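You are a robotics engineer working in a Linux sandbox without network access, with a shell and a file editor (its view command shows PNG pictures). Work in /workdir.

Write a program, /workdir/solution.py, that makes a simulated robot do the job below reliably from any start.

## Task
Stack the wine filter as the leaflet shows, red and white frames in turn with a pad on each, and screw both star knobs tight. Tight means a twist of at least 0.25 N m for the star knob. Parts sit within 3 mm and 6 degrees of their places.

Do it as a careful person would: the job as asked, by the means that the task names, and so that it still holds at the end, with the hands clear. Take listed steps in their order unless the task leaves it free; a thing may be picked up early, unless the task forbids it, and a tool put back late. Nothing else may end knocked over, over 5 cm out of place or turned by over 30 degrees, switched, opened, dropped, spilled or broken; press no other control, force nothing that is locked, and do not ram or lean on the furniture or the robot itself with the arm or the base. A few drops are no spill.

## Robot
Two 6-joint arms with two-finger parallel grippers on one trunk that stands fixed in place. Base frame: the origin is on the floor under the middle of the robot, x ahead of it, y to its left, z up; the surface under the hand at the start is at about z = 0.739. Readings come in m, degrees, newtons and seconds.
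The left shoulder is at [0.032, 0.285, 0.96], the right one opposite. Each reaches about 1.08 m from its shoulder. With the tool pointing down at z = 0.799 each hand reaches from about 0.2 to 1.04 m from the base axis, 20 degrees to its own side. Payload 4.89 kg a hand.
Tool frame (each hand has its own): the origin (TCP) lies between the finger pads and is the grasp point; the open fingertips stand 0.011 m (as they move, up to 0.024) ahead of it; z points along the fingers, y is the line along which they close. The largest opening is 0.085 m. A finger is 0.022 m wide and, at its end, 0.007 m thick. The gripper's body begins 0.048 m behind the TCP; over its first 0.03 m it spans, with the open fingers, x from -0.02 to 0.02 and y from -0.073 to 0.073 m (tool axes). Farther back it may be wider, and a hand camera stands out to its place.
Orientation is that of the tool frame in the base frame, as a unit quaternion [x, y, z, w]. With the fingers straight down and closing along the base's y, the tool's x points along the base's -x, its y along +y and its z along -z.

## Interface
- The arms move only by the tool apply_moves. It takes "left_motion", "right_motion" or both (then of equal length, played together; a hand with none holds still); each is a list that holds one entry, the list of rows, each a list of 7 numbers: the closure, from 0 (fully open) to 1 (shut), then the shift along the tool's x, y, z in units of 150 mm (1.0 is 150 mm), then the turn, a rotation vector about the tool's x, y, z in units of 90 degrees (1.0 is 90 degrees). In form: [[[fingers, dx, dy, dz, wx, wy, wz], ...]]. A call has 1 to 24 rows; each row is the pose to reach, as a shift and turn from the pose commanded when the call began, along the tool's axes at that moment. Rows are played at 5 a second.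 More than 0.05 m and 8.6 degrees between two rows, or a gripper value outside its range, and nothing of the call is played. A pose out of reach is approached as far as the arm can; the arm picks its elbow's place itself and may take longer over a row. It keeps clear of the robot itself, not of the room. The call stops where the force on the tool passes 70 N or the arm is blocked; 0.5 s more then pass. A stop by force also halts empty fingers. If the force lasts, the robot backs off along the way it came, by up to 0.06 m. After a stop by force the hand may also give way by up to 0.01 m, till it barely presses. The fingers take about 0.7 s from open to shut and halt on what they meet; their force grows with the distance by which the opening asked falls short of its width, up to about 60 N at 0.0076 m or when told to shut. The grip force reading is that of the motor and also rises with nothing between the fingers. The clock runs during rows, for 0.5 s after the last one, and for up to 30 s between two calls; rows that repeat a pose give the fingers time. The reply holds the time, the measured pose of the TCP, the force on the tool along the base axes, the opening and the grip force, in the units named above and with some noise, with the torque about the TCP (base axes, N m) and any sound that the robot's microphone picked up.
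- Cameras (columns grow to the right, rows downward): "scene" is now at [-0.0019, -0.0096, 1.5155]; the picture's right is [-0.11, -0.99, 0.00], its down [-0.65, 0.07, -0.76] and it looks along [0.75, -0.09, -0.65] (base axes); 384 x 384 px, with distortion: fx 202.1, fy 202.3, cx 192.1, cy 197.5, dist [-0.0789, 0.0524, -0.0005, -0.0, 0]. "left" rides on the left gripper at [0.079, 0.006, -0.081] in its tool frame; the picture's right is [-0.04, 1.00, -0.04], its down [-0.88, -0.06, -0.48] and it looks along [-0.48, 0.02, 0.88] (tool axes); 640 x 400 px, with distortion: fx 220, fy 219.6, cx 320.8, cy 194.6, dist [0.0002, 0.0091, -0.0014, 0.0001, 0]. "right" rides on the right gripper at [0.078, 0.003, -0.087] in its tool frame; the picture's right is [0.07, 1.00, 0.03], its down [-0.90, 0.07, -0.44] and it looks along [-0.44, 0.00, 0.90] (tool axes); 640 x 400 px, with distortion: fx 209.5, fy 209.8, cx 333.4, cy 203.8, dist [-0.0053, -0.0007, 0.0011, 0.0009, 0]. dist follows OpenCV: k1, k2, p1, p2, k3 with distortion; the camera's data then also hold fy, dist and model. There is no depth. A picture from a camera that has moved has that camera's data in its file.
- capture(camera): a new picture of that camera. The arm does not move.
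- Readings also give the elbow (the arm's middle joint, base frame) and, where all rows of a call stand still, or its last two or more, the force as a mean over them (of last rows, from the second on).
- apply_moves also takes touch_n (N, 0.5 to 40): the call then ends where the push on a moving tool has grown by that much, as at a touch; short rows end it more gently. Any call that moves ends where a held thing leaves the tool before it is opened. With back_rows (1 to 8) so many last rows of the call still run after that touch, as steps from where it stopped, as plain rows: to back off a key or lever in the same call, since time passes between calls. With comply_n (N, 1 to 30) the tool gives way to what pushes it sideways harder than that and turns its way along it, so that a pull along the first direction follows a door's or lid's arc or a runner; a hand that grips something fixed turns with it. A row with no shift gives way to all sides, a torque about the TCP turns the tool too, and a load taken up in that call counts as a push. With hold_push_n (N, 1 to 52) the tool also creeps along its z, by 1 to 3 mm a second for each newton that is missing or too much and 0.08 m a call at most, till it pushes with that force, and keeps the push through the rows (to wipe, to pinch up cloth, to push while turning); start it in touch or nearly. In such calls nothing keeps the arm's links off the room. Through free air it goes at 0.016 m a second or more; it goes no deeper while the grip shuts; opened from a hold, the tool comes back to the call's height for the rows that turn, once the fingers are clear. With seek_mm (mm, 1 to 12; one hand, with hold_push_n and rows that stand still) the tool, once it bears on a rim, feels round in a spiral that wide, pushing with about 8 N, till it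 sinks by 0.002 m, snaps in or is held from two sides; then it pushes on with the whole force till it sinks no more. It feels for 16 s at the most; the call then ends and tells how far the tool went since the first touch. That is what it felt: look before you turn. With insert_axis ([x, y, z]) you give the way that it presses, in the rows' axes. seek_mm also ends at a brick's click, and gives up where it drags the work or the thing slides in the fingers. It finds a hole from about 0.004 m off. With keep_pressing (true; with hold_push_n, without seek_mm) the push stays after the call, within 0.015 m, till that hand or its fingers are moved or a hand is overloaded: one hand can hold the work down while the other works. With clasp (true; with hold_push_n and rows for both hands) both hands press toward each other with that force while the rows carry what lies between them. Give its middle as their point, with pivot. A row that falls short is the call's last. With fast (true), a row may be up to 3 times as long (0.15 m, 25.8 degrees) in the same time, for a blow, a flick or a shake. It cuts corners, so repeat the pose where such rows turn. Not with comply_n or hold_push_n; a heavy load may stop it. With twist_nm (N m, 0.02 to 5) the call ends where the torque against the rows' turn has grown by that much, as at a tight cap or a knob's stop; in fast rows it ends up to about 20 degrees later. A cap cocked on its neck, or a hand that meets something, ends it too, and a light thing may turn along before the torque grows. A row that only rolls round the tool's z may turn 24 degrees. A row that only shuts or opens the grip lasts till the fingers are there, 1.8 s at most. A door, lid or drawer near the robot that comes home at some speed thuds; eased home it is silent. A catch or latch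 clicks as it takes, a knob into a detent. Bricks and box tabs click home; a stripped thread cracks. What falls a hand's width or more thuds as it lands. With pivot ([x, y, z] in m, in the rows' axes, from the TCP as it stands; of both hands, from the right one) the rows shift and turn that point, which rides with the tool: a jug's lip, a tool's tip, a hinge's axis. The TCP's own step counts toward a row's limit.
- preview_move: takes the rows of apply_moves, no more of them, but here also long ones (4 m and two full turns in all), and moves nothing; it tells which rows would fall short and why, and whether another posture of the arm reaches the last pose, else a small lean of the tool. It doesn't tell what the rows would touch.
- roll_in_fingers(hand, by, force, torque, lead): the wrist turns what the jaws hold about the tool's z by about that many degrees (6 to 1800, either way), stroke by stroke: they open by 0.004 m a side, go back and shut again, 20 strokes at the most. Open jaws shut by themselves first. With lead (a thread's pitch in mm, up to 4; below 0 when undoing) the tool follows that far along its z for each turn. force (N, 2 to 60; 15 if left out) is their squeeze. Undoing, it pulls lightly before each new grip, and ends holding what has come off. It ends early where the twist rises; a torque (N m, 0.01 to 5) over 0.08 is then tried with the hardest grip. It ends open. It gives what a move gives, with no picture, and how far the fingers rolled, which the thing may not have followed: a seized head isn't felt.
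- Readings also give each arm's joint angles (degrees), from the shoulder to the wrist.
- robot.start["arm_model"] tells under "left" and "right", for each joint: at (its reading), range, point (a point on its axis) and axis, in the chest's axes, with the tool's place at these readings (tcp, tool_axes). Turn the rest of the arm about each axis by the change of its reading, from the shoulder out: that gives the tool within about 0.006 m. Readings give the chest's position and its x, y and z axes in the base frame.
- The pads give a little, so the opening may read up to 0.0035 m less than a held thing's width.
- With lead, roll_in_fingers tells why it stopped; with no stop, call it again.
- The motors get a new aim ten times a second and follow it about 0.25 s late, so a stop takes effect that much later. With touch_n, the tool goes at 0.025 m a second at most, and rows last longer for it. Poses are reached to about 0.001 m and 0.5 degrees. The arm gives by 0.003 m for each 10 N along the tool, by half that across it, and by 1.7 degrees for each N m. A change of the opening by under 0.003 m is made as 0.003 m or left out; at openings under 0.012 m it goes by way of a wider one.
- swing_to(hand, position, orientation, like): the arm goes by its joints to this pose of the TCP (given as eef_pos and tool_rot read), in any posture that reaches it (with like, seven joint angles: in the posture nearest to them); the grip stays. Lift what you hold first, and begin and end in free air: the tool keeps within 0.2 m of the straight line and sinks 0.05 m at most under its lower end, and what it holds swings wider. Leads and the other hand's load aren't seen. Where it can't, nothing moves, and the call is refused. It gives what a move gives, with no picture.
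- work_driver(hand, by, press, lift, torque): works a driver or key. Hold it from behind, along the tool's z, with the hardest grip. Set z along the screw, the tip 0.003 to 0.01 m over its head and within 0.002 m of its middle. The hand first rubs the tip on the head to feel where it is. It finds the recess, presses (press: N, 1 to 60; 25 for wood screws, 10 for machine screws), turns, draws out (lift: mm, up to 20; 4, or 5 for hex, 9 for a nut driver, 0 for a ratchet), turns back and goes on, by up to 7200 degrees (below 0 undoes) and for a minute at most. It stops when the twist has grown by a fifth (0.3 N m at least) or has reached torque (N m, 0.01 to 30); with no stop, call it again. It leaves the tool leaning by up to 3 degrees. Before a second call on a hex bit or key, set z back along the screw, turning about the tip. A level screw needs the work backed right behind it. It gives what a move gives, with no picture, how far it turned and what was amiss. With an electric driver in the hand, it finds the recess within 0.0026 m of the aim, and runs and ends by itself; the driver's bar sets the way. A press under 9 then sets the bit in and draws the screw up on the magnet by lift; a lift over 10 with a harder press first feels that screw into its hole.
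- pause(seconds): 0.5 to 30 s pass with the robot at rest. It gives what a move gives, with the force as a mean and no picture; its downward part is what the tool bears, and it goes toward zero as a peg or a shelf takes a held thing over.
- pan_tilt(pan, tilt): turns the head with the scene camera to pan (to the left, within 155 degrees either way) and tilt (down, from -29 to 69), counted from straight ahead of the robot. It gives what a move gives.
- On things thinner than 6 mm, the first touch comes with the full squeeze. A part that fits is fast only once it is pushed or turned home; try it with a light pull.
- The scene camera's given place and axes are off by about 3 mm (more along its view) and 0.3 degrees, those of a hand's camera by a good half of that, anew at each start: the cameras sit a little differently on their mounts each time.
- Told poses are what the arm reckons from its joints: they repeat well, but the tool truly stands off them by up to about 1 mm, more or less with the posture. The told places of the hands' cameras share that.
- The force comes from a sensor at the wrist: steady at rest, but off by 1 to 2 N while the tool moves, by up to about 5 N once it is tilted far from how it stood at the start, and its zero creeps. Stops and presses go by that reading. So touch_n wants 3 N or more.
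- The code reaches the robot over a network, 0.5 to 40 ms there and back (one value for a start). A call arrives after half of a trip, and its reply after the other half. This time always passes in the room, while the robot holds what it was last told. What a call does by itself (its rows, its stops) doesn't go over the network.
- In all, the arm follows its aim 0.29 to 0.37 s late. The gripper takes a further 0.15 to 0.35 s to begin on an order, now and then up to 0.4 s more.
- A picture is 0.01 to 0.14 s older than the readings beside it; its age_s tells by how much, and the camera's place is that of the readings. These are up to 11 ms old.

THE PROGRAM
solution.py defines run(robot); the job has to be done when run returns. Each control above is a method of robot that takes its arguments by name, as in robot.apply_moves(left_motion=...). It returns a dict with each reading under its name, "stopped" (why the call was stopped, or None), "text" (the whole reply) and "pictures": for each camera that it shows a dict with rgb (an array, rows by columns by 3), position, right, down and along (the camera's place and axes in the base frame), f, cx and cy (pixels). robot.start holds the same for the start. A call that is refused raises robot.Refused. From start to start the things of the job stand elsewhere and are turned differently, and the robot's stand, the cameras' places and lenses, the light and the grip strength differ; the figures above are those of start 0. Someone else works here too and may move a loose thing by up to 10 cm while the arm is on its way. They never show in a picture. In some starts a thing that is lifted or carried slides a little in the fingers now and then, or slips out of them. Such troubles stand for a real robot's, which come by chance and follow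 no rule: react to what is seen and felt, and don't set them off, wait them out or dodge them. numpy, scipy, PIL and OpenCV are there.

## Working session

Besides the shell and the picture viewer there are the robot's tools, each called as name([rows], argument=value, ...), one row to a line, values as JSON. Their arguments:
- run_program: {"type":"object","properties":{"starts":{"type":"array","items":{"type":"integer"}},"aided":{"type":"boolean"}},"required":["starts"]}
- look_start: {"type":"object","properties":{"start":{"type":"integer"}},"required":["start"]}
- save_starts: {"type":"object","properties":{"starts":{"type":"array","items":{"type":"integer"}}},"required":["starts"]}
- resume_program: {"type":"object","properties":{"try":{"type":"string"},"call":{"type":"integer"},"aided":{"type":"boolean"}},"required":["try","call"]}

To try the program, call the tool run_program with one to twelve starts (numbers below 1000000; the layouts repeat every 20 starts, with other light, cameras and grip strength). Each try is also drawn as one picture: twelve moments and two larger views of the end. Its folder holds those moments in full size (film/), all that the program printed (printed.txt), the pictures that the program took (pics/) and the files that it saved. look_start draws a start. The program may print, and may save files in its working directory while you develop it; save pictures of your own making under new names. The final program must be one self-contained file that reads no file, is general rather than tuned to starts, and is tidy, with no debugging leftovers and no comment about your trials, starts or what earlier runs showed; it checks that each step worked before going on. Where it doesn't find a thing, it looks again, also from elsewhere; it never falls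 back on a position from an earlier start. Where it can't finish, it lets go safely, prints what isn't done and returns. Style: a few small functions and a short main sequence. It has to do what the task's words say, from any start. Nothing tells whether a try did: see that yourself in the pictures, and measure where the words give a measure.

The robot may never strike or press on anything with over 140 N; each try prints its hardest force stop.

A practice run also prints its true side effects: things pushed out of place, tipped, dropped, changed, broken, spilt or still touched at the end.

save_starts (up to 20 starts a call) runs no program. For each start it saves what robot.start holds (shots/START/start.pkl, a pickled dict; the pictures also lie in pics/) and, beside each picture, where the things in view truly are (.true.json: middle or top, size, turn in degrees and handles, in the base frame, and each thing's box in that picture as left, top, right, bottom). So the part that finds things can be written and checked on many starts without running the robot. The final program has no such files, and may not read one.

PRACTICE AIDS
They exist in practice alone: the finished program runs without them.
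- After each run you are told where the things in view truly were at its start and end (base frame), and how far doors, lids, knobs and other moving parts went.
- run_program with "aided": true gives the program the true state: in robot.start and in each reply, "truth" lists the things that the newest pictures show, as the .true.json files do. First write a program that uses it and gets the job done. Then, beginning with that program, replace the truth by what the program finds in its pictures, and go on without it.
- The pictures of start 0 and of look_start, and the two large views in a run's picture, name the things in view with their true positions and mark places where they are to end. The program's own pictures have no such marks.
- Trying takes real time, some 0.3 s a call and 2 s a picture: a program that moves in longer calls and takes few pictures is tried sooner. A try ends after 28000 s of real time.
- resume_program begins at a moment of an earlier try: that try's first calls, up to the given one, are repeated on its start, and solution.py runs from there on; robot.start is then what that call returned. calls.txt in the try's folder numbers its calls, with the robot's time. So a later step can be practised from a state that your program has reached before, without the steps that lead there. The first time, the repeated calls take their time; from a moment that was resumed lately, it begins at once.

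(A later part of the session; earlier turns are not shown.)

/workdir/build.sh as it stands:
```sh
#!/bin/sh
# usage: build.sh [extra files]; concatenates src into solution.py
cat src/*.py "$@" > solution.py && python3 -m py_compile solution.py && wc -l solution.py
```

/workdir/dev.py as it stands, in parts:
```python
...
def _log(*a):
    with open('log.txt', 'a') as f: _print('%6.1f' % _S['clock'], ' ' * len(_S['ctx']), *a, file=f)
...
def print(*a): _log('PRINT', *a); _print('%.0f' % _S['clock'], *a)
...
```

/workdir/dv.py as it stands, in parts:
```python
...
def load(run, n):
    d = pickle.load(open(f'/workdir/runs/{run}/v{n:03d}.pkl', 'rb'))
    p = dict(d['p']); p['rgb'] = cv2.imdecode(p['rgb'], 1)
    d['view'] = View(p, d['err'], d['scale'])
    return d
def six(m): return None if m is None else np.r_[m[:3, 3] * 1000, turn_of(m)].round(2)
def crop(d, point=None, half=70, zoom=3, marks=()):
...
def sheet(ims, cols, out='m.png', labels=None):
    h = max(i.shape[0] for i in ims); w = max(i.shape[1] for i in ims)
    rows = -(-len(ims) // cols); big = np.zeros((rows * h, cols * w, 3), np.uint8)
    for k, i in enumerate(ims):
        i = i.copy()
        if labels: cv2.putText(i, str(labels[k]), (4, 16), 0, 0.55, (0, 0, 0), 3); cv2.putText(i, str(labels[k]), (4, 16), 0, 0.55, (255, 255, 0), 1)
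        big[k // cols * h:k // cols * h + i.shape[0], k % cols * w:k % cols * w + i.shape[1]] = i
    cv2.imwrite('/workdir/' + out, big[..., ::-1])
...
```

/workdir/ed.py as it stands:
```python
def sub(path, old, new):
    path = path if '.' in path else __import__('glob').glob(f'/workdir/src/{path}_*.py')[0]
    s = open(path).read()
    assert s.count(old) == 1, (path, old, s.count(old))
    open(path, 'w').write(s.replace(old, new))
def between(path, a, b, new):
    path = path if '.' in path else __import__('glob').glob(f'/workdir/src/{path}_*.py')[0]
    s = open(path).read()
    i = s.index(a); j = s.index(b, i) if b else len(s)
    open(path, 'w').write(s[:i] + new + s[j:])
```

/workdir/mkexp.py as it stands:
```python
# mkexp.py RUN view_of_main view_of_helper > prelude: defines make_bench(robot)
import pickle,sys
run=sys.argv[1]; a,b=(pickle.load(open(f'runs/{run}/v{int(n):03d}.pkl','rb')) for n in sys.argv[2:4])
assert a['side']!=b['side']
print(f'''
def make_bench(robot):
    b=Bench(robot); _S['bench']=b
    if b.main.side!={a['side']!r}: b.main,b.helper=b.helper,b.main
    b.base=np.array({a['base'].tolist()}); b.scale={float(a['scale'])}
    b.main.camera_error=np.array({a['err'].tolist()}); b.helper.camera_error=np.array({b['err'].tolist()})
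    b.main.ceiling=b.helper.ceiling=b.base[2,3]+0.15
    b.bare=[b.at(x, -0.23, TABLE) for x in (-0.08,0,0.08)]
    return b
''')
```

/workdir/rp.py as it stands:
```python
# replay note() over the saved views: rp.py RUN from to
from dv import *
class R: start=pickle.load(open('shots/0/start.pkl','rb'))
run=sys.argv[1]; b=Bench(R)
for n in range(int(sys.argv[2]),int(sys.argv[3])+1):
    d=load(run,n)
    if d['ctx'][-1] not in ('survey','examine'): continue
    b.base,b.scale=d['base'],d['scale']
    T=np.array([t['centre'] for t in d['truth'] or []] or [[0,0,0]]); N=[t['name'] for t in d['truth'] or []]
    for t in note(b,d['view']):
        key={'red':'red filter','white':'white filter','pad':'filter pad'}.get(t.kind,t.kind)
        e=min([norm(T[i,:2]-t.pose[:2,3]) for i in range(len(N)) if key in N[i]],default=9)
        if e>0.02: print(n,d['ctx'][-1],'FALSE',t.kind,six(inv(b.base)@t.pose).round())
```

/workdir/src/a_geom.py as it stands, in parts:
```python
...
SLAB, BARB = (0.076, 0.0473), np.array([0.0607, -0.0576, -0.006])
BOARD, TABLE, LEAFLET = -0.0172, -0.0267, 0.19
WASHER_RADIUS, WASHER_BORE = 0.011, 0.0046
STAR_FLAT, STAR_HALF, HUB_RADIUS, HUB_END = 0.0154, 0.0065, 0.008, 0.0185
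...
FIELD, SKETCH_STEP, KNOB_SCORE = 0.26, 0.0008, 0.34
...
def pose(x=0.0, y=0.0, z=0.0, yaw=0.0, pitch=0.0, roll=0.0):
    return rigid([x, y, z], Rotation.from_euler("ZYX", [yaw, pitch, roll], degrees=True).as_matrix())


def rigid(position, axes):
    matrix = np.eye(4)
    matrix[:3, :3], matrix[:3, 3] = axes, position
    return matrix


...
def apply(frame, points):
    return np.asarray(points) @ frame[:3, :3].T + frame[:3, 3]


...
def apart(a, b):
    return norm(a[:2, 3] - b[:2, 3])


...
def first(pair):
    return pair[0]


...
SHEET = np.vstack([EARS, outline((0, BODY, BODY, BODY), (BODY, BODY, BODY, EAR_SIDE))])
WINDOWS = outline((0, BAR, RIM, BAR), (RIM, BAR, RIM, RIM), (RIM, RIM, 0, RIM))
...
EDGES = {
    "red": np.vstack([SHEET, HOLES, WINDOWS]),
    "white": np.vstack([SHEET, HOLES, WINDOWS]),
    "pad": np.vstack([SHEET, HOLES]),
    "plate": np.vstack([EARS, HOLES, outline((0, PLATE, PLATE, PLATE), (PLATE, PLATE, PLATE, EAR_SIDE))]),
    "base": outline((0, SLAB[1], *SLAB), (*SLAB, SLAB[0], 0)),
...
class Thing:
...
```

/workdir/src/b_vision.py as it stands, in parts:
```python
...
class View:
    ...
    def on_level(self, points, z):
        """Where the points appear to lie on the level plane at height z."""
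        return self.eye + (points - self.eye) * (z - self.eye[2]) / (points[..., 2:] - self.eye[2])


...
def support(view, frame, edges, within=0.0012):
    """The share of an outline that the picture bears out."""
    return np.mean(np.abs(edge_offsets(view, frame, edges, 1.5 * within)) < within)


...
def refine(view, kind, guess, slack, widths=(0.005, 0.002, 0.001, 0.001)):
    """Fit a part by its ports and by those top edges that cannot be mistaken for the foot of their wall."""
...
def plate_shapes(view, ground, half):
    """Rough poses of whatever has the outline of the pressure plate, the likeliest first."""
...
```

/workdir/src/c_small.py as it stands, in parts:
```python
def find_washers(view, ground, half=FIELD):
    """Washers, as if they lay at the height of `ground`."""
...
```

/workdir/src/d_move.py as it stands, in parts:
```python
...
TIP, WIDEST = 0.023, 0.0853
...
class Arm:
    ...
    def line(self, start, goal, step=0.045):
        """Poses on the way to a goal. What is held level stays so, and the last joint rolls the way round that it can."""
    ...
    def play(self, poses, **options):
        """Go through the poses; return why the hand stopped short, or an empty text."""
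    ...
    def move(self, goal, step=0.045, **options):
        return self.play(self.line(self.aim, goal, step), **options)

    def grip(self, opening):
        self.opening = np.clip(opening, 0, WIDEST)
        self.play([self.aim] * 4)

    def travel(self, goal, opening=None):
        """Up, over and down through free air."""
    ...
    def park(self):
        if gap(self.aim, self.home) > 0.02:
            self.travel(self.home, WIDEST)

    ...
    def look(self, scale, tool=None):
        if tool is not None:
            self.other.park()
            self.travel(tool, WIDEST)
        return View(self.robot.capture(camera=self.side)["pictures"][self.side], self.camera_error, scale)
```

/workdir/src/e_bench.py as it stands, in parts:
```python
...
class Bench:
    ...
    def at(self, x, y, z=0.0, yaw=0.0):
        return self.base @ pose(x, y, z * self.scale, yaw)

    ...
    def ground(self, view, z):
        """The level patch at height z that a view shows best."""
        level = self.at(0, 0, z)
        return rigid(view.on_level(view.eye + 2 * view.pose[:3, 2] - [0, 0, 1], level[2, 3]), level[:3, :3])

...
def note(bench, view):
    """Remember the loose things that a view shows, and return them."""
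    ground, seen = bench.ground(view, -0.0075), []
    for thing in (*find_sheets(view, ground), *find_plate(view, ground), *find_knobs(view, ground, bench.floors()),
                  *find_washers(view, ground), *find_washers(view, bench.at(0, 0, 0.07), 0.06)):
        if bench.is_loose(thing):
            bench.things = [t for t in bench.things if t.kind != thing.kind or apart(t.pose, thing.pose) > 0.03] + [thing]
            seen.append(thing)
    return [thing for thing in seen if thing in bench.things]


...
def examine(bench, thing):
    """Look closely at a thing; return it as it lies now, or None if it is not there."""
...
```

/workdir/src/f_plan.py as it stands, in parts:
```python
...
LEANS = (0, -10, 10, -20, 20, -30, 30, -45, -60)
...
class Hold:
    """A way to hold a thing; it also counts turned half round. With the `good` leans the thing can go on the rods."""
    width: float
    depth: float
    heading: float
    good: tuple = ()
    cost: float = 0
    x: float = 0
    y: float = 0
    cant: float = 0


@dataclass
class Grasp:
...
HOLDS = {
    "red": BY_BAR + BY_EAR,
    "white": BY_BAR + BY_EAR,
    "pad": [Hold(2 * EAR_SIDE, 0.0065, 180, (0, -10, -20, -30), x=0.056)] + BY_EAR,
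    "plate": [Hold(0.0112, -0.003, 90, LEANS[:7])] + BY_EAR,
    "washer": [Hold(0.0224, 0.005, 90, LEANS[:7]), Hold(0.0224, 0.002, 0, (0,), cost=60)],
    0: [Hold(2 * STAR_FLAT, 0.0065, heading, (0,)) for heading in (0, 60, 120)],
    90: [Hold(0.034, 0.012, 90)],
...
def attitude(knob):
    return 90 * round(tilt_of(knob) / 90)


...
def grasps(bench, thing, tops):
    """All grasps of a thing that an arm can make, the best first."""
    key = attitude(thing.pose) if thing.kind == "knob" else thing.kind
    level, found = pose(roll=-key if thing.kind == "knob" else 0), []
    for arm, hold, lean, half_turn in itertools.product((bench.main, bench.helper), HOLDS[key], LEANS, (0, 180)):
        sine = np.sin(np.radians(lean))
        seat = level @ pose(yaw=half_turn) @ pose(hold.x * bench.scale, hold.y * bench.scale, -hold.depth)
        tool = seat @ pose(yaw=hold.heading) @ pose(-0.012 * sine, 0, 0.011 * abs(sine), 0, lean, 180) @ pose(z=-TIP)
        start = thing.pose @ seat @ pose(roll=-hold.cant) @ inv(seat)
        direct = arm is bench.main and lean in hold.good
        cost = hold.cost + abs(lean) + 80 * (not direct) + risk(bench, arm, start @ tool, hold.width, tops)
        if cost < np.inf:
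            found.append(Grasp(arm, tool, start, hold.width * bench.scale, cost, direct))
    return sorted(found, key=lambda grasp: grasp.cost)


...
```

```bash
cd /workdir && grep -v "plan \|TEXT" runs/016_start56/log.txt | sed -E "s/\] \[[^]]*\] F/] F/; s/ +/ /g; s/; the commanded.*//; s/washer \[[^]]*\]//" | cut -c1-130 | head -70; python3 - <<'E'
from dv import *
ims=[];lab=[]
for f in sorted(glob.glob('runs/016_start56/v*.pkl')):
    n=int(f[-7:-4]); d=load('016_start56',n)
    if not d['ctx']: ims.append(crop(d,apply(d['tcp'],[0,0,0.02]),45,3.5)); lab.append('%d %.0f'%(n,d['clock']))
sheet(ims,4,labels=lab)
E
```

```text
 648.1 examine v2  -> [ -80. -209.8 -24.9 0. 0. -0. ]
 654.0 . r [] TOUCH [ -79.6 -209.6 -5. ] lag [0.4 0.2 0. ] F [ 0.5 -0.3 0.8] w 0.036
 655.2 . r [] [ -79.8 -209.6 -5.1] lag [0.2 0.1 3.9] F [ 1.7 -2.6 9.5] w 0.0364
 657.6 . r [] [ -80.8 -208.8 -3.8] lag [-0.8 1. 5.2] F [ 0.8 -1.5 11.7] w 0.0234
 659.0 STOP stopped in row 5 (right hand): the held thing left the tool
 659.0 PRINT V 0.004 0.013 0.003 it left the fingers
 667.3 examine v6  -> [ -84.7 -209.4 -24.8 0. 0. -0. ]
 673.3 . r [] TOUCH [ -85. -208.8 -4.1] lag [-0.3 0.5 -0. ] F [ 1. -0.5 1.3] w 0.0287
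 674.5 . r [] [ -85.1 -208.7 -4.2] lag [-0.4 0.6 3.9] F [ 2. -2.1 9.3] w 0.029
 676.3 . r [] [ -85. -207.9 -3.4] lag [-0.3 1.5 4.7] F [ 0.1 -1.2 9.1] w 0.0234
 677.6 STOP stopped in row 5 (right hand): the held thing left the tool
 677.6 PRINT V 0.004 0.006 0.003 it left the fingers
 685.9 examine v10  -> [ -89.5 -208.9 -25.1 0. 0. -0. ]
 692.0 . r [] TOUCH [ -89.9 -209.5 -4.2] lag [-0.4 -0.6 0. ] F [ 0.3 -0.2 0.9] w 0.0315
 694.2 . r [] [ -90.8 -209.1 -5.2] lag [-1.3 -0.2 7. ] F [ 0.5 -3.4 16.2] w 0.0333
 695.8 . r [] [ -90.1 -208.6 -3.9] lag [-0.6 0.3 8.3] F [ 1.9 -2.7 19.6] w 0.0234
 697.7 STOP stopped in row 7 (right hand): the held thing left the tool
 697.7 PRINT V 0.008 0.008 0.003 it left the fingers
 706.0 examine v14  -> [ -94.8 -208.5 -25.1 0. 0. -0. ]
 711.9 . r [] TOUCH [ -95.2 -208.2 -4.5] lag [-0.4 0.4 0. ] F [ 0.9 -0. 0.5] w 0.0315
 713.1 . r [] [ -95.5 -208.3 -4.7] lag [-0.7 0.2 3.8] F [ 2.4 -2.4 9.2] w 0.0318
 714.7 . r [] [ -95.9 -208.4 -4. ] lag [-1.1 0.1 4.5] F [ 0.5 -2. 11.5] w 0.0234
 719.7 PRINT V 0.004 0.008 0.0015 F 9.2 11.5 dz -0.2 w 0.0234 0.0234 0.0234
 721.9 . r [] TOUCH [ -95.1 -208.6 -3.9] lag [-0.3 -0.1 0. ] F [0.6 0.1 0.1] w 0.0234
 732.2 examine v19  -> [ -95.8 -209. -25. 0. 0. -0. ]
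 738.1 . r [] TOUCH [ -95.8 -209. -4.6] lag [-0. 0. -0.] F [ 0.4 -0.4 1.1] w 0.0315
 740.9 . r [] [ -96.2 -208.3 -1.5] lag [-0.4 0.7 3.1] F [ 1.5 -0.4 8. ] w 0.0171
 741.8 STOP stopped in row 3 (right hand): the held thing left the tool
 741.8 PRINT V 0.0 0.008 0.0015 it left the fingers
 750.1 examine v23  -> [ -99.2 -208.4 -25.2 0. 0. -0. ]
 756.2 . r [] TOUCH [ -99.3 -208.1 -4.6] lag [-0.1 0.2 -0. ] F [ 0.8 -0.1 0.6] w 0.0315
 757.4 . r [] [ -99.4 -208.1 -4.7] lag [-0.2 0.2 3.9] F [ 2.1 -2.5 9. ] w 0.0318
 759.6 . r [] [ -99.4 -208.1 -3.5] lag [-0.2 0.2 5.1] F [-0.1 1.3 11.2] w 0.0234
 764.7 PRINT V 0.004 0.008 0.008 F 9.0 11.2 dz -0.1 w 0.0234 0.0234 0.0234
 766.5 . r [] [ -99.2 -208.4 -3.8] lag [ 0. -0.1 0.8] F [0.5 0.1 2.1] w 0.0234
 776.7 examine v28  -> [ -98.4 -208.7 -25.2 0. 0. -0. ]
 782.7 . r [] TOUCH [ -98.6 -209.1 -4.5] lag [-0.2 -0.4 -0. ] F [0.5 0.1 0.6] w 0.0311
 785.3 . r [] [ -99.4 -209. -5.4] lag [-1. -0.4 11.1] F [ 2. -5.7 24.3] w 0.036
 787.3 . r [] SHORT [ -99.9 -207.4 -3.7] lag [0. 0. 0.] F [ 0.5 -3.1 27.6] w 0.0234
 788.3 . r [] [ -98.9 -207.9 -4. ] lag [-0.5 0.8 -3.5] F [-0.9 1.4 20.6] w 0.0234
 789.3 STOP stopped in row 3 (right hand): the held thing left the tool
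 789.3 PRINT V 0.012 0.008 0.002 it left the fingers
 797.4 examine v32  -> [ -83.2 -210. -25.2 0. 0. -0. ]
 803.2 . r [] TOUCH [ -82.7 -209.5 -4.2] lag [0.5 0.4 0. ] F [1. 0.4 0.9] w 0.0311
 806.3 . r [] [ -83.3 -209. -3.5] lag [-0.1 1. 2.7] F [ 1.1 -0.4 7.4] w 0.0234
 807.5 STOP stopped in row 4 (right hand): the held thing left the tool
 807.5 PRINT V 0.002 0.008 0.002 it left the fingers
 807.5 END cpu 13
```

View /workdir/m.png

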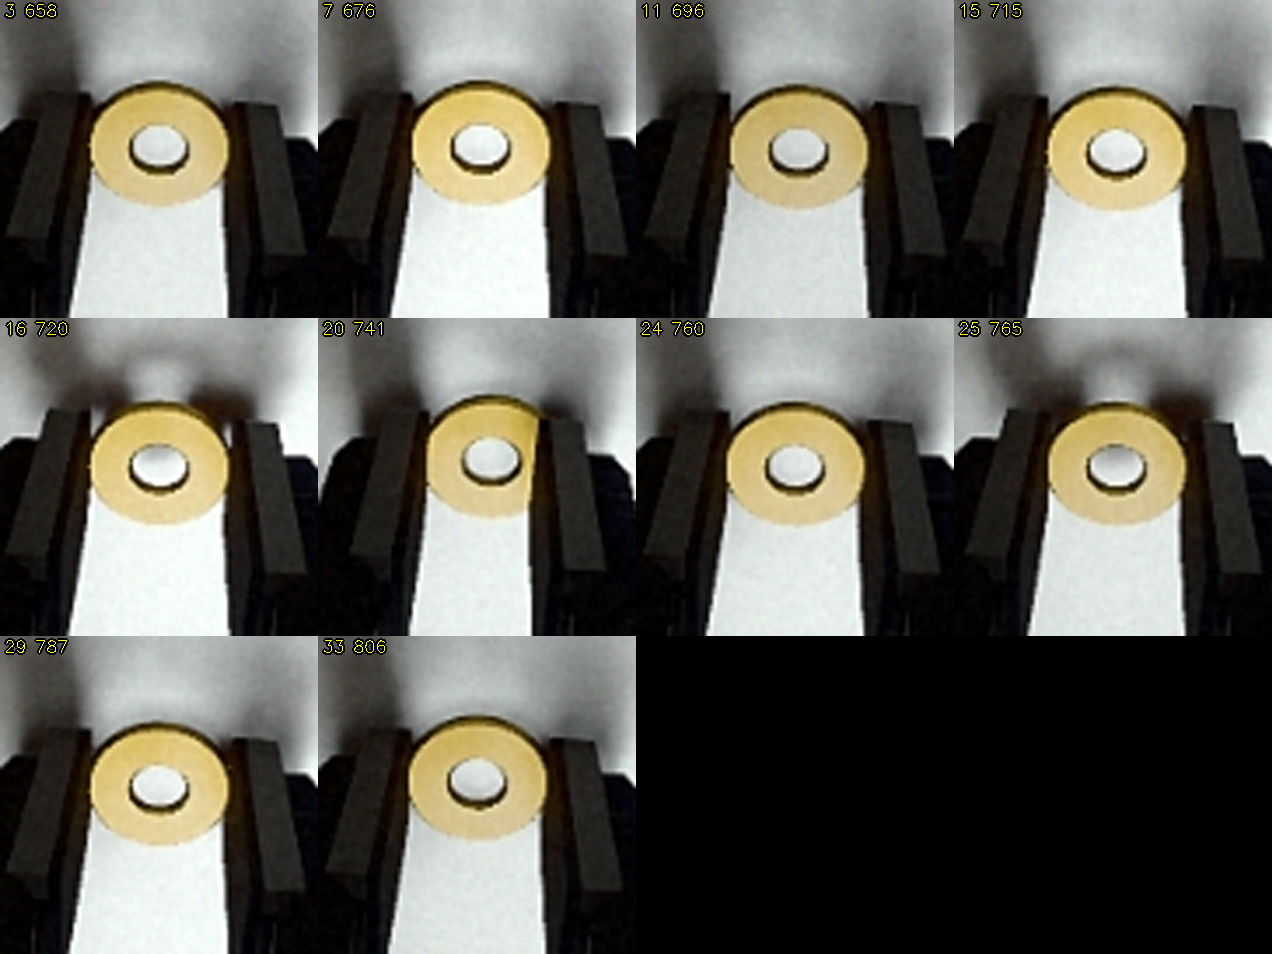

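```bash
cd /workdir && python3 mkexp.py 015_start56 72 10 > exp0.py; cat > exp1.py <<'E'
def _run(robot):
    b=make_bench(robot); arm=b.main; th=Thing('washer',b.base@pose(-.08,-.21,-.025)); b.things=[th]; res={}
    V=[(0.0012,0.006,0.0012,0),(0.0018,0.006,0.0012,0),(0.0012,0.006,0.003,0),(0.0012,0.006,0.008,0),(0.0005,0.006,0.0012,10),(-0.002,0.006,0.0012,10),(-0.002,0.006,0.0012,30),(-0.003,0.004,0.0005,0)]
    for v in V*3:
        lift,extra,squeeze,lean=v; stage='a'
        try:
            b.things=[th]; th=examine(b,th) or th; width=0.0224*b.scale; sine=np.sin(np.radians(lean))
            tool=th.pose@pose(z=-0.005)@pose(yaw=-90)@pose(-0.012*sine*0-0.009*(lean>0)*np.cos(np.radians(lean)),0,0.011*abs(sine),0,lean,180)@pose(z=-TIP)
            arm.travel(pose(z=0.012)@tool,width+extra)
            arm.move(tool,0.002,touch_n=4); z0=arm.aim; f0=arm.force[2]
            arm.move(pose(z=lift)@arm.aim,0.002); stage='g'
            arm.grip(width-squeeze); w1=arm.width; f1=arm.force[2]; zz=arm.tcp[2,3]; stage='l'
            _log('V',v,f0,f1,'dz %.1f'%((zz-z0[2,3])*1000),w1)
            arm.move(pose(z=0.005)@z0,0.002); stage='m'
            arm.play(arm.line(arm.aim,pose(z=0.06)@z0,0.02)+[pose(x=0.04,z=0.06)@z0]+arm.line(pose(z=0.06)@z0,pose(z=0.008)@z0,0.02))
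            stage='OK' if arm.width>arm.opening+0.0005 and len(find_washers(arm.look(b.scale),pose(z=0.008)@th.pose,0.003)) else 'e'
            arm.move(z0,0.002,touch_n=3); arm.grip(0.035)
        except Lost as e: pass
        _log('RES',stage); res.setdefault(v,[]).append(stage)
    for v in res: print(v,res[v])
    arm.park()
E
./build.sh dev.py exp0.py exp1.py
```

```text
1221 solution.py
```

resume_program(try="015_start56", call=289)

```text
start 56: the program ran to its end; ended at 1200 s after 363 calls; force stops 0; side effects: wf washer2 was dropped, not set down; picture: runs/017_start56/film.png
truly, at the start (base frame, m): red filter frame middle [0.708, 0.233, 0.748], turned -63.0 degrees; filter pad middle [0.781, 0.075, 0.756], turned -162.0 degrees; white filter frame middle [0.929, -0.537, 0.747], turned -92.0 degrees; filter pad middle [0.756, -0.341, 0.756], turned 163.0 degrees; red filter frame middle [0.963, 0.25, 0.747], turned 91.0 degrees; filter pad middle [0.94, 0.066, 0.756], turned 162.0 degrees; white filter frame middle [0.762, -0.476, 0.75], turned 100.0 degrees; filter pad middle [0.913, -0.353, 0.756], turned 170.0 degrees; pressure plate middle [0.935, -0.211, 0.757], turned 126.0 degrees; washer middle [0.848, -0.267, 0.753], turned -94.0 degrees; star knob middle [0.745, -0.008, 0.757], turned -103.0 degrees; star knob middle [0.663, -0.177, 0.748], turned -168.0 degrees; filter base middle [0.802, -0.138, 0.797], turned -94.0 degrees
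truly, at the end (base frame, m): red filter frame middle [0.813, -0.138, 0.768], turned -93.0 degrees; filter pad middle [0.812, -0.138, 0.791], turned -94.0 degrees; white filter frame middle [0.812, -0.139, 0.815], turned 86.0 degrees; filter pad middle [0.812, -0.138, 0.776], turned 86.0 degrees; red filter frame middle [0.812, -0.139, 0.799], turned -94.0 degrees; filter pad middle [0.812, -0.139, 0.822], turned -94.0 degrees; white filter frame middle [0.813, -0.139, 0.783], turned -94.0 degrees; filter pad middle [0.812, -0.139, 0.807], turned 86.0 degrees; pressure plate middle [0.812, -0.139, 0.837], turned 86.0 degrees; washer middle [0.86, -0.017, 0.753], turned 79.0 degrees; washer middle [0.607, -0.088, 0.736], turned -88.0 degrees; star knob middle [0.745, -0.008, 0.757], turned -103.0 degrees; star knob middle [0.663, -0.177, 0.748], turned -168.0 degrees
truly, parts that move: red gift box front wall turns from 90 (shut) to 0 (open) degrees: 0 at the start, 0 to 0 on the way, 0 at the end
1194 (0.0012, 0.006, 0.0012, 0) ['e', 'e', 'e']
1194 (0.0018, 0.006, 0.0012, 0) ['e', 'e', 'e']
1194 (0.0012, 0.006, 0.003, 0) ['e', 'e', 'e']
1194 (0.0012, 0.006, 0.008, 0) ['e', 'e', 'e']
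1194 (0.0005, 0.006, 0.0012, 10) ['e', 'e', 'e']
1194 (-0.002, 0.006, 0.0012, 10) ['e', 'e', 'e']
1194 (-0.002, 0.006, 0.0012, 30) ['e', 'e', 'l']
1194 (-0.003, 0.004, 0.0005, 0) ['e', 'e', 'g']
```

```bash
cd /workdir && grep -v "plan \|TEXT\|examine" runs/017_start56/log.txt | sed -E "s/\] \[[^]]*\] F/] F/; s/ +/ /g; s/; the commanded.*//; s/washer \[[^]]*\]//" | cut -c1-110 | head -24; grep " V " runs/017_start56/log.txt; python3 - <<'E'
from dv import *
ims=[];lab=[]
for f in sorted(glob.glob('runs/017_start56/v*.pkl')):
    n=int(f[-7:-4]); d=load('017_start56',n)
    if not d['ctx']: ims.append(crop(d,apply(d['tcp'],[0,0,0.02]),55,1.8)); lab.append('%d %.0f'%(n,d['clock']))
sheet(ims,6,labels=lab)
E
```

```text
 653.7 . r [] TOUCH [ -80.1 -209.1 -4.3] lag [-0.1 0.6 -0. ] F [0.6 0. 0.6] w 0.0287
 656.3 V (0.0012, 0.006, 0.0012, 0) 0.6 2.6 dz 2.3 0.022
 661.0 . r [] TOUCH [ -80. -209.2 -1.5] lag [0.1 0.5 0. ] F [0.7 0. 1.2] w 0.022
 662.8 RES e
 676.4 . r [] TOUCH [ -80.9 -209. -4.4] lag [-0.1 0.4 0. ] F [ 0.8 -0.3 0.7] w 0.029
 679.0 V (0.0018, 0.006, 0.0012, 0) 0.7 0.2 dz 2.4 0.0224
 683.7 . r [] TOUCH [ -81.1 -208.9 -2.1] lag [-0.3 0.5 0. ] F [ 0.9 -0.5 0.8] w 0.0224
 685.5 RES e
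 699.2 . r [] TOUCH [ -81.6 -209.4 -4. ] lag [-0.4 0.1 -0. ] F [ 0.6 -0.5 0.8] w 0.0287
 706.2 V (0.0012, 0.006, 0.003, 0) 0.8 3.1 dz 2.4 0.0196
 710.9 . r [] TOUCH [ -81.9 -208.8 -1.3] lag [-0.7 0.6 0. ] F [ 0.7 -0.1 0.9] w 0.0196
 712.7 RES e
 726.3 . r [] TOUCH [ -82.8 -208.7 -4.3] lag [-0.3 -0.1 -0. ] F [ 0.4 -0.4 0.6] w 0.029
 728.9 V (0.0012, 0.006, 0.008, 0) 0.6 3.7 dz 2.9 0.015
 733.6 . r [] TOUCH [ -82.7 -209.1 -1.2] lag [-0.2 -0.5 0. ] F [0.6 0. 0.4] w 0.015
 735.4 RES e
 749.1 . r [] TOUCH [ -84.4 -201.9 -2.7] lag [ 0.1 0.6 -0. ] F [0.9 0.7 0.7] w 0.0287
 751.6 V (0.0005, 0.006, 0.0012, 10) 0.7 0.0 dz 0.5 0.0234
 756.4 . r [] [ -84.4 -201.8 -2. ] lag [0.1 0.7 0.7] F [0.8 0.5 0.7] w 0.0234
 758.2 RES e
 772.5 . r [] TOUCH [ -84.4 -202.5 -2.8] lag [ 0.2 -0.2 0. ] F [0.9 0.3 0.4] w 0.029
 775.3 V (-0.002, 0.006, 0.0012, 10) 0.4 7.0 dz 0.3 0.0234
 780.4 . r [] [ -84.1 -202.3 -2.3] lag [ 0.5 -0. 0.5] F [0.9 1.1 2.2] w 0.0234
 782.2 RES e
 656.3  V (0.0012, 0.006, 0.0012, 0) 0.6 2.6 dz 2.3 0.022
 679.0  V (0.0018, 0.006, 0.0012, 0) 0.7 0.2 dz 2.4 0.0224
 706.2  V (0.0012, 0.006, 0.003, 0) 0.8 3.1 dz 2.4 0.0196
 728.9  V (0.0012, 0.006, 0.008, 0) 0.6 3.7 dz 2.9 0.015
 751.6  V (0.0005, 0.006, 0.0012, 10) 0.7 0.0 dz 0.5 0.0234
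 775.3  V (-0.002, 0.006, 0.0012, 10) 0.4 7.0 dz 0.3 0.0234
 800.0  V (-0.002, 0.006, 0.0012, 30) 0.8 5.5 dz 0.4 0.0227
 823.4  V (-0.003, 0.004, 0.0005, 0) 0.7 7.8 dz 0.2 0.0234
 846.4  V (0.0012, 0.006, 0.0012, 0) 0.8 2.7 dz 2.2 0.022
 869.1  V (0.0018, 0.006, 0.0012, 0) 0.7 1.3 dz 2.5 0.0217
 892.4  V (0.0012, 0.006, 0.003, 0) 1.3 3.7 dz 3.1 0.0199
 916.1  V (0.0012, 0.006, 0.008, 0) 0.7 4.3 dz 3.0 0.0157
 938.9  V (0.0005, 0.006, 0.0012, 10) 0.5 0.2 dz 0.5 0.0234
 962.7  V (-0.002, 0.006, 0.0012, 10) 0.5 4.7 dz 0.4 0.0234
 986.8  V (-0.002, 0.006, 0.0012, 30) 0.4 6.6 dz 1.0 0.0206
1011.2  V (-0.003, 0.004, 0.0005, 0) 0.8 7.7 dz 0.1 0.0234
1034.9  V (0.0012, 0.006, 0.0012, 0) 0.5 3.1 dz 2.6 0.0217
1058.1  V (0.0018, 0.006, 0.0012, 0) 0.7 0.4 dz 1.9 0.0224
1081.0  V (0.0012, 0.006, 0.003, 0) 1.1 3.4 dz 2.8 0.0203
1103.8  V (0.0012, 0.006, 0.008, 0) 0.3 4.2 dz 3.2 0.0147
1127.8  V (0.0005, 0.006, 0.0012, 10) 1.0 0.1 dz 0.5 0.0234
1151.5  V (-0.002, 0.006, 0.0012, 10) 1.2 4.9 dz 0.3 0.0234
1175.6  V (-0.002, 0.006, 0.0012, 30) 0.7 5.2 dz 0.3 0.022
```

View /workdir/m.png

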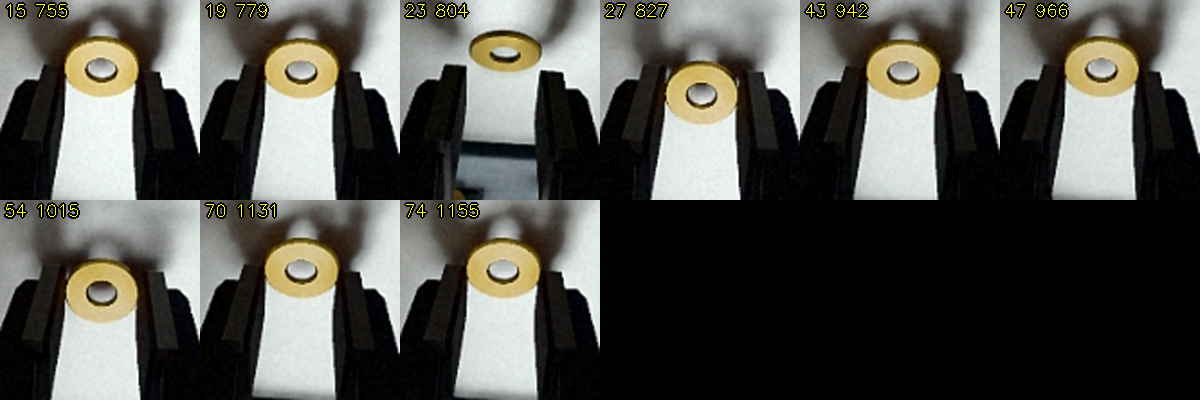

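```bash
cd /workdir && python3 - <<'E'
from ed import *
sub('/workdir/exp1.py',"    V=[(0.0012,0.006,0.0012,0),(0.0018,0.006,0.0012,0),(0.0012,0.006,0.003,0),(0.0012,0.006,0.008,0),(0.0005,0.006,0.0012,10),(-0.002,0.006,0.0012,10),(-0.002,0.006,0.0012,30),(-0.003,0.004,0.0005,0)]\n    for v in V*3:","    V=[(0,0.013,0.003,10),(0,0.013,0.003,-10),(-0.0015,0.013,0.003,10),(-0.0015,0.013,0.003,-10),(-0.0015,0.013,0.002,10),(0,0.007,0.002,-10)]\n    for v in V*5:")
sub('/workdir/exp1.py',"0.009*(lean>0)","0.009*np.sign(lean)")
sub('/workdir/exp1.py',"arm.width>arm.opening+0.0005 and len(find_washers(arm.look(b.scale),pose(z=0.008)@th.pose,0.003))","arm.width>0.0225")
E
./build.sh dev.py exp0.py exp1.py
```

```text
1221 solution.py
```

resume_program(try="015_start56", call=289)

```text
start 56: the program ran to its end; ended at 1362 s after 451 calls; force stops 0; side effects: none; picture: runs/018_start56/film.png
truly, at the start (base frame, m): red filter frame middle [0.708, 0.233, 0.748], turned -63.0 degrees; filter pad middle [0.781, 0.075, 0.756], turned -162.0 degrees; white filter frame middle [0.929, -0.537, 0.747], turned -92.0 degrees; filter pad middle [0.756, -0.341, 0.756], turned 163.0 degrees; red filter frame middle [0.963, 0.25, 0.747], turned 91.0 degrees; filter pad middle [0.94, 0.066, 0.756], turned 162.0 degrees; white filter frame middle [0.762, -0.476, 0.75], turned 100.0 degrees; filter pad middle [0.913, -0.353, 0.756], turned 170.0 degrees; pressure plate middle [0.935, -0.211, 0.757], turned 126.0 degrees; washer middle [0.848, -0.267, 0.753], turned -94.0 degrees; star knob middle [0.745, -0.008, 0.757], turned -103.0 degrees; star knob middle [0.663, -0.177, 0.748], turned -168.0 degrees; filter base middle [0.802, -0.138, 0.797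], turned -94.0 degrees
truly, at the end (base frame, m): red filter frame middle [0.813, -0.138, 0.768], turned -93.0 degrees; filter pad middle [0.812, -0.138, 0.791], turned -94.0 degrees; white filter frame middle [0.812, -0.139, 0.815], turned 86.0 degrees; filter pad middle [0.812, -0.138, 0.776], turned 86.0 degrees; red filter frame middle [0.812, -0.139, 0.799], turned -94.0 degrees; filter pad middle [0.812, -0.139, 0.822], turned -94.0 degrees; white filter frame middle [0.813, -0.139, 0.783], turned -94.0 degrees; filter pad middle [0.812, -0.139, 0.807], turned 86.0 degrees; pressure plate middle [0.812, -0.139, 0.837], turned 86.0 degrees; washer middle [0.86, -0.017, 0.753], turned 79.0 degrees; washer middle [0.609, -0.029, 0.736], turned -94.0 degrees; star knob middle [0.745, -0.008, 0.757], turned -103.0 degrees; star knob middle [0.663, -0.177, 0.748], turned -168.0 degrees
truly, parts that move: red gift box front wall turns from 90 (shut) to 0 (open) degrees: 0 at the start, 0 to 0 on the way, 0 at the end
1356 (0, 0.013, 0.003, 10) ['OK', 'OK', 'OK', 'OK', 'OK']
1356 (0, 0.013, 0.003, -10) ['OK', 'OK', 'OK', 'OK', 'OK']
1356 (-0.0015, 0.013, 0.003, 10) ['OK', 'OK', 'OK', 'OK', 'OK']
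1356 (-0.0015, 0.013, 0.003, -10) ['OK', 'OK', 'OK', 'OK', 'OK']
1356 (-0.0015, 0.013, 0.002, 10) ['OK', 'OK', 'OK', 'OK', 'OK']
1356 (0, 0.007, 0.002, -10) ['OK', 'OK', 'OK', 'OK', 'OK']
```

```bash
cd /workdir && python3 - <<'E'
from ed import *
sub('f','''    cant: float = 0
''','''    cant: float = 0
    leans: tuple = LEANS
    setback: float = 0.012
''')
sub('f','''    0: [Hold(2 * STAR_FLAT, 0.0065''','''    "flat": [Hold(0.0224, 0.005, heading, (10, -10), leans=(10, -10), setback=0.051) for heading in (0, 45, 90, 135)],
    0: [Hold(2 * STAR_FLAT, 0.0065''')
sub('f','''    key = attitude(thing.pose) if thing.kind == "knob" else thing.kind
    level, found = pose(roll=-key if thing.kind == "knob" else 0), []
    for arm, hold, lean, half_turn in itertools.product((bench.main, bench.helper), HOLDS[key], LEANS, (0, 180)):
''','''    key = attitude(thing.pose) if thing.kind == "knob" else thing.kind
    if key == "washer" and abs(thing.pose[2, 3] - bench.at(0, 0, RIB)[2, 3]) > 0.003:
        key = "flat"
    level, found = pose(roll=-key if thing.kind == "knob" else 0), []
    ways = [(hold, lean) for hold in HOLDS[key] for lean in hold.leans]
    for arm, (hold, lean), half_turn in itertools.product((bench.main, bench.helper), ways, (0, 180)):
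''')
sub('f','pose(-0.012 * sine','pose(-hold.setback * sine')
sub('f','"""All grasps of a thing that an arm can make, the best first."""','"""All grasps of a thing that an arm can make, the best first. A washer off its rib needs the fingers\' corners."""')
sub('a','BOARD, TABLE, LEAFLET = -0.0172, -0.0267, 0.19','RIB, BOARD, TABLE, LEAFLET = -0.0075, -0.0172, -0.0267, 0.19')
sub('e','bench.ground(view, -0.0075)','bench.ground(view, RIB)')
E
cat > lg.sh <<'E'
#!/bin/sh
# lg.sh RUN from to
awk -v a=$2 -v b=$3 '$1>=a && $1<=b' runs/$1/log.txt | grep -v "\['thread_on'\]  " | sed -E "s/\] \[[^]]*\] F/] F/; s/ +/ /g; s/; the commanded.*//" | cut -c1-160
E
chmod +x lg.sh; ./lg.sh 015_start61 355 470; echo; awk '/===== 8 plate/,/===== 10/' runs/015_start60/log.txt | grep -v "\['thread_on'\]  " | sed -E "s/\] \[[^]]*\] F/] F/; s/ +/ /g" | cut -c1-200; python3 rp.py 015_start60 0 100
```

```text
 355.4 . l ['lower'] [-57.2 0.7 80. ] lag [ 0.2 0.3 -0.4] F [ 0.1 1.5 -0.4] w 0.0269
 357.9 . l ['lower'] [-57.5 0.7 65. ] lag [-0.2 0.3 -0.5] F [-0.1 1.6 2.6] w 0.0269
 364.7 find_barbs v46 [0.21 0.02 0.05]
 364.7 see_fitted v46 [-0.39 0.09 -0.62 -0.19 -0.14 -0.25]
 364.7 add> ===== 6 white cpu 41
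 373.5 examine v47 white [ 352.3 163.1 -6.3 0. -0.1 -115. ] -> [ 352. 163. -5.7 -0.3 -0.3 -115. ]
 373.5 plan right cost 111 tip [-6. 0. -3.] lean 30 place [ 0. -260. -15.6 0. 0. -0. ]
 380.6 . r ['pick'] [349.8 157.9 10.5] lag [ 0.1 -0.3 -0.3] F [-1.4 -0.8 1. ] w 0.0265
 382.6 pick 0.0136 [0. 0. 0.]
 384.2 STOP stopped in row 6 (right hand): the held thing left the tool
 384.2 PRINT white frame: it left the fingers
 394.5 find_barbs v48 [0.05 0.16 0.08]
 394.5 see_fitted v48 [ -0.56 0.2 -12.41 -0.02 -0.16 -0.22]
 403.3 examine v49 white [ 352. 163. -5.7 -0.3 -0.3 -115. ] -> [ 352.9 162.4 -6.4 -0. 0.1 -115. ]
 403.3 plan right cost 111 tip [-6. 0. -3.] lean 30 place [ 0. -260. -15.6 0. 0. -0. ]
 410.6 . r ['pick'] [350.4 157.2 10.1] lag [-0.1 -0.1 0. ] F [-1.5 -1.1 1. ] w 0.0269
 412.8 pick 0.0136 [-0. 0. 0.]
 414.7 STOP stopped in row 5 (right hand): the held thing left the tool
 414.7 PRINT white frame: it left the fingers
 425.0 . l ['see_fitted'] [ -1.3 41.2 147.9] lag [-1.3 1.2 -2.1] F [-0.7 1.4 -0.3] w 0.0851
 425.0 find_barbs v50 [0.03 0.23 0.02]
 425.0 see_fitted v50 [ -0.59 0.29 -12.28 -0.08 0.11 -0.22]
 433.8 examine v51 white [ 352.9 162.4 -6.4 -0. 0.1 -115. ] -> [ 352.4 162.5 -6.2 -0.1 -0.1 -114.8]
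 433.8 plan right cost 111 tip [-6. 0. -3.] lean 30 place [ 0. -260. -15.6 0. 0. -0. ]
 441.1 . r ['pick'] [350.3 157.6 10.4] lag [0.2 0. 0.2] F [-1.5 -0.6 1.2] w 0.0265
 443.3 pick 0.0136 [ 0. -0. -0.]
 453.8 . r ['put_down'] TOUCH [ 5.4 -259.7 1.6] lag [-0. 0.3 -0. ] F [-0.1 0.5 -0.4] w 0.0136
 465.6 examine v52 white [ 0. -260. -15.6 0. 0. -0. ] -> [ -0.1 -259.3 -15. 0.1 0.5 -180. ]
 465.6 plan left cost 3 tip [ 0. 0. -9.] lean 0 place None

 625.6 add> ===== 8 plate cpu 57
 627.4 examine v66 plate [-38.4 121. -9.5 -0.2 -0.3 12.4] -> [-38.2 121.1 -9.5 0. -0. 12.6]
 627.4 plan left cost 133 tip [-48. 0. -1.] lean 30 place [ -80. -210. -18.6 0. 0. 0. ]
 644.1 . l ['pick'] [-96. 107.5 9.6] lag [ 0.6 -0.6 0.2] F [-0.5 -0.7 1.2] w 0.0385
 646.1 pick 0.026 [ 0. 0. -0.]
 655.3 . l ['put_down'] TOUCH [-140. -210.1 0.1] lag [-0.1 -0. 0. ] F [-0. -0.4 1. ] w 0.026
 667.3 examine v67 plate [ -80. -210. -18.6 0. 0. 0. ] -> None
 714.3 survey v79 ['knob', 'knob', 'knob', 'knob', 'plate', 'washer', 'washer', 'washer'] bare 7
 719.1 examine v80 plate [ -79.9 -210. -14.2 -0.4 -0.8 0.7] -> [ -80.1 -210.4 -15. 0.3 -0.7 0.6]
 719.1 plan right cost 1 tip [0. 0. 3.] lean 1 place None
 725.1 . r ['pick'] [ -80. -211.1 11.2] lag [ 0.5 -0.6 0.1] F [-1.1 0.7 0.8] w 0.0237
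 727.1 pick 0.0112 [-0. 0. 0.]
 731.4 see_held v81 [ 0.43 -1.26 -3.94 0.65 -0.81 0.28] at [ 0.1 1.17 96.36] yaw 0.21 tilt 1.4
 735.6 see_held v82 [-0.14 0. 0.19 0.11 -0.18 0.01] at [ 0.53 -0.05 83.07] yaw 0.23 tilt 0.2
 737.8 . r ['lower'] [ 0.4 -2. 95.9] lag [ 0.4 -0.4 -0.3] F [-1.4 -0.3 -1.7] w 0.0112
 743.0 find_barbs v83 [-0.21 0.55 0.02]
 743.0 see_fitted v83 [-0.04 -0.69 -0.93 0.66 -0.51 -0.11]
 743.0 add> ===== 9 washer cpu 75
 749.5 examine v86 washer [ 3.7 -16.6 68. 0. 0. 0. ] -> None
 758.3 examine v89 washer [127.5 38.2 -7.3 0. 0. 0. ] -> [127.4 38.1 -7.2 0. 0. 0. ]
 758.3 plan right cost 0 tip [ 0. 0. -5.] lean 0 place None
 765.2 . r ['pick'] [127.3 37.7 10.7] lag [-0.1 -0.5 -0.1] F [-0.9 0.7 0.2] w 0.0351
 767.0 pick 0.0216 [ 0. 0. -0.]
 770.7 see_held v90 [ 0.33 -0.6 0. -0. -0. -0. ] at [49.73 0.72 95.9 ] yaw -0.06 tilt 0.2
 775.0 see_held v91 [ 0.22 -0.05 -0. -0. -0. -0. ] at [50.3 0.35 77.9 ] yaw -0.06 tilt 0.2
 776.6 . r ['lower'] [51. -0.2 89.6] lag [0.1 0.4 0.1] F [-0.9 0.3 -0.1] w 0.0216
 782.0 find_barbs v92 [-0.28 0.61 0.03]
 782.0 see_fitted v92 [ 0. -0.28 0. 0. 0. 0. ]
 782.0 add> ===== 10 washer cpu 79
18 survey FALSE knob [-241.  154.  -11.   81.   47.   47.]
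24 survey FALSE washer [  4. -17.  68.   0.   0.   0.]
77 survey FALSE knob [360. -98.  -2.  72.  65.  65.]
```

```bash
cd /workdir && cat > t26.py <<'E'
from dv import *
ims=[]
for n in (67,80):
    d=load('015_start60',n); v=d['view']; b=d['base']; s=d['scale']
    lv=b@pose(z=RIB*s); g=rigid(v.on_level(v.eye + 2 * v.pose[:3, 2] - [0, 0, 1], lv[2, 3]), lv[:3, :3])
    true=b@pose(-.08,-.21,-.0186); marks=[]
    for guess in plate_shapes(v,g,FIELD)+[true]:
        f=refine(v,'plate',guess,[0.01]*3+[3]*3)
        if apart(f,true)<.03: print(n,six(inv(b)@guess),six(inv(b)@f),support(v,f,SHEET).round(2),support(v,f,WINDOWS).round(2)); marks.append((apply(f,EDGES['plate'][:,0]*s),(255,0,0) if guess is not true else (0,200,0)))
    ims.append(crop(d,true[:3,3],75,4,marks))
sheet(ims,2)
E
python3 t26.py
```

```text
67 [ -80.  -210.   -18.6    0.     0.     0. ] [ -80.74 -210.53  -17.59    2.38   -1.9     0.38] 0.79 0.03
80 [ -80.82 -212.44   -7.29    0.      0.      0.  ] [ -80.14 -210.36  -14.95    0.3    -0.71    0.58] 0.97 0.01
80 [ -80.  -210.   -18.6    0.     0.     0. ] [ -80.13 -210.36  -14.96    0.32   -0.68    0.58] 0.97 0.02
```

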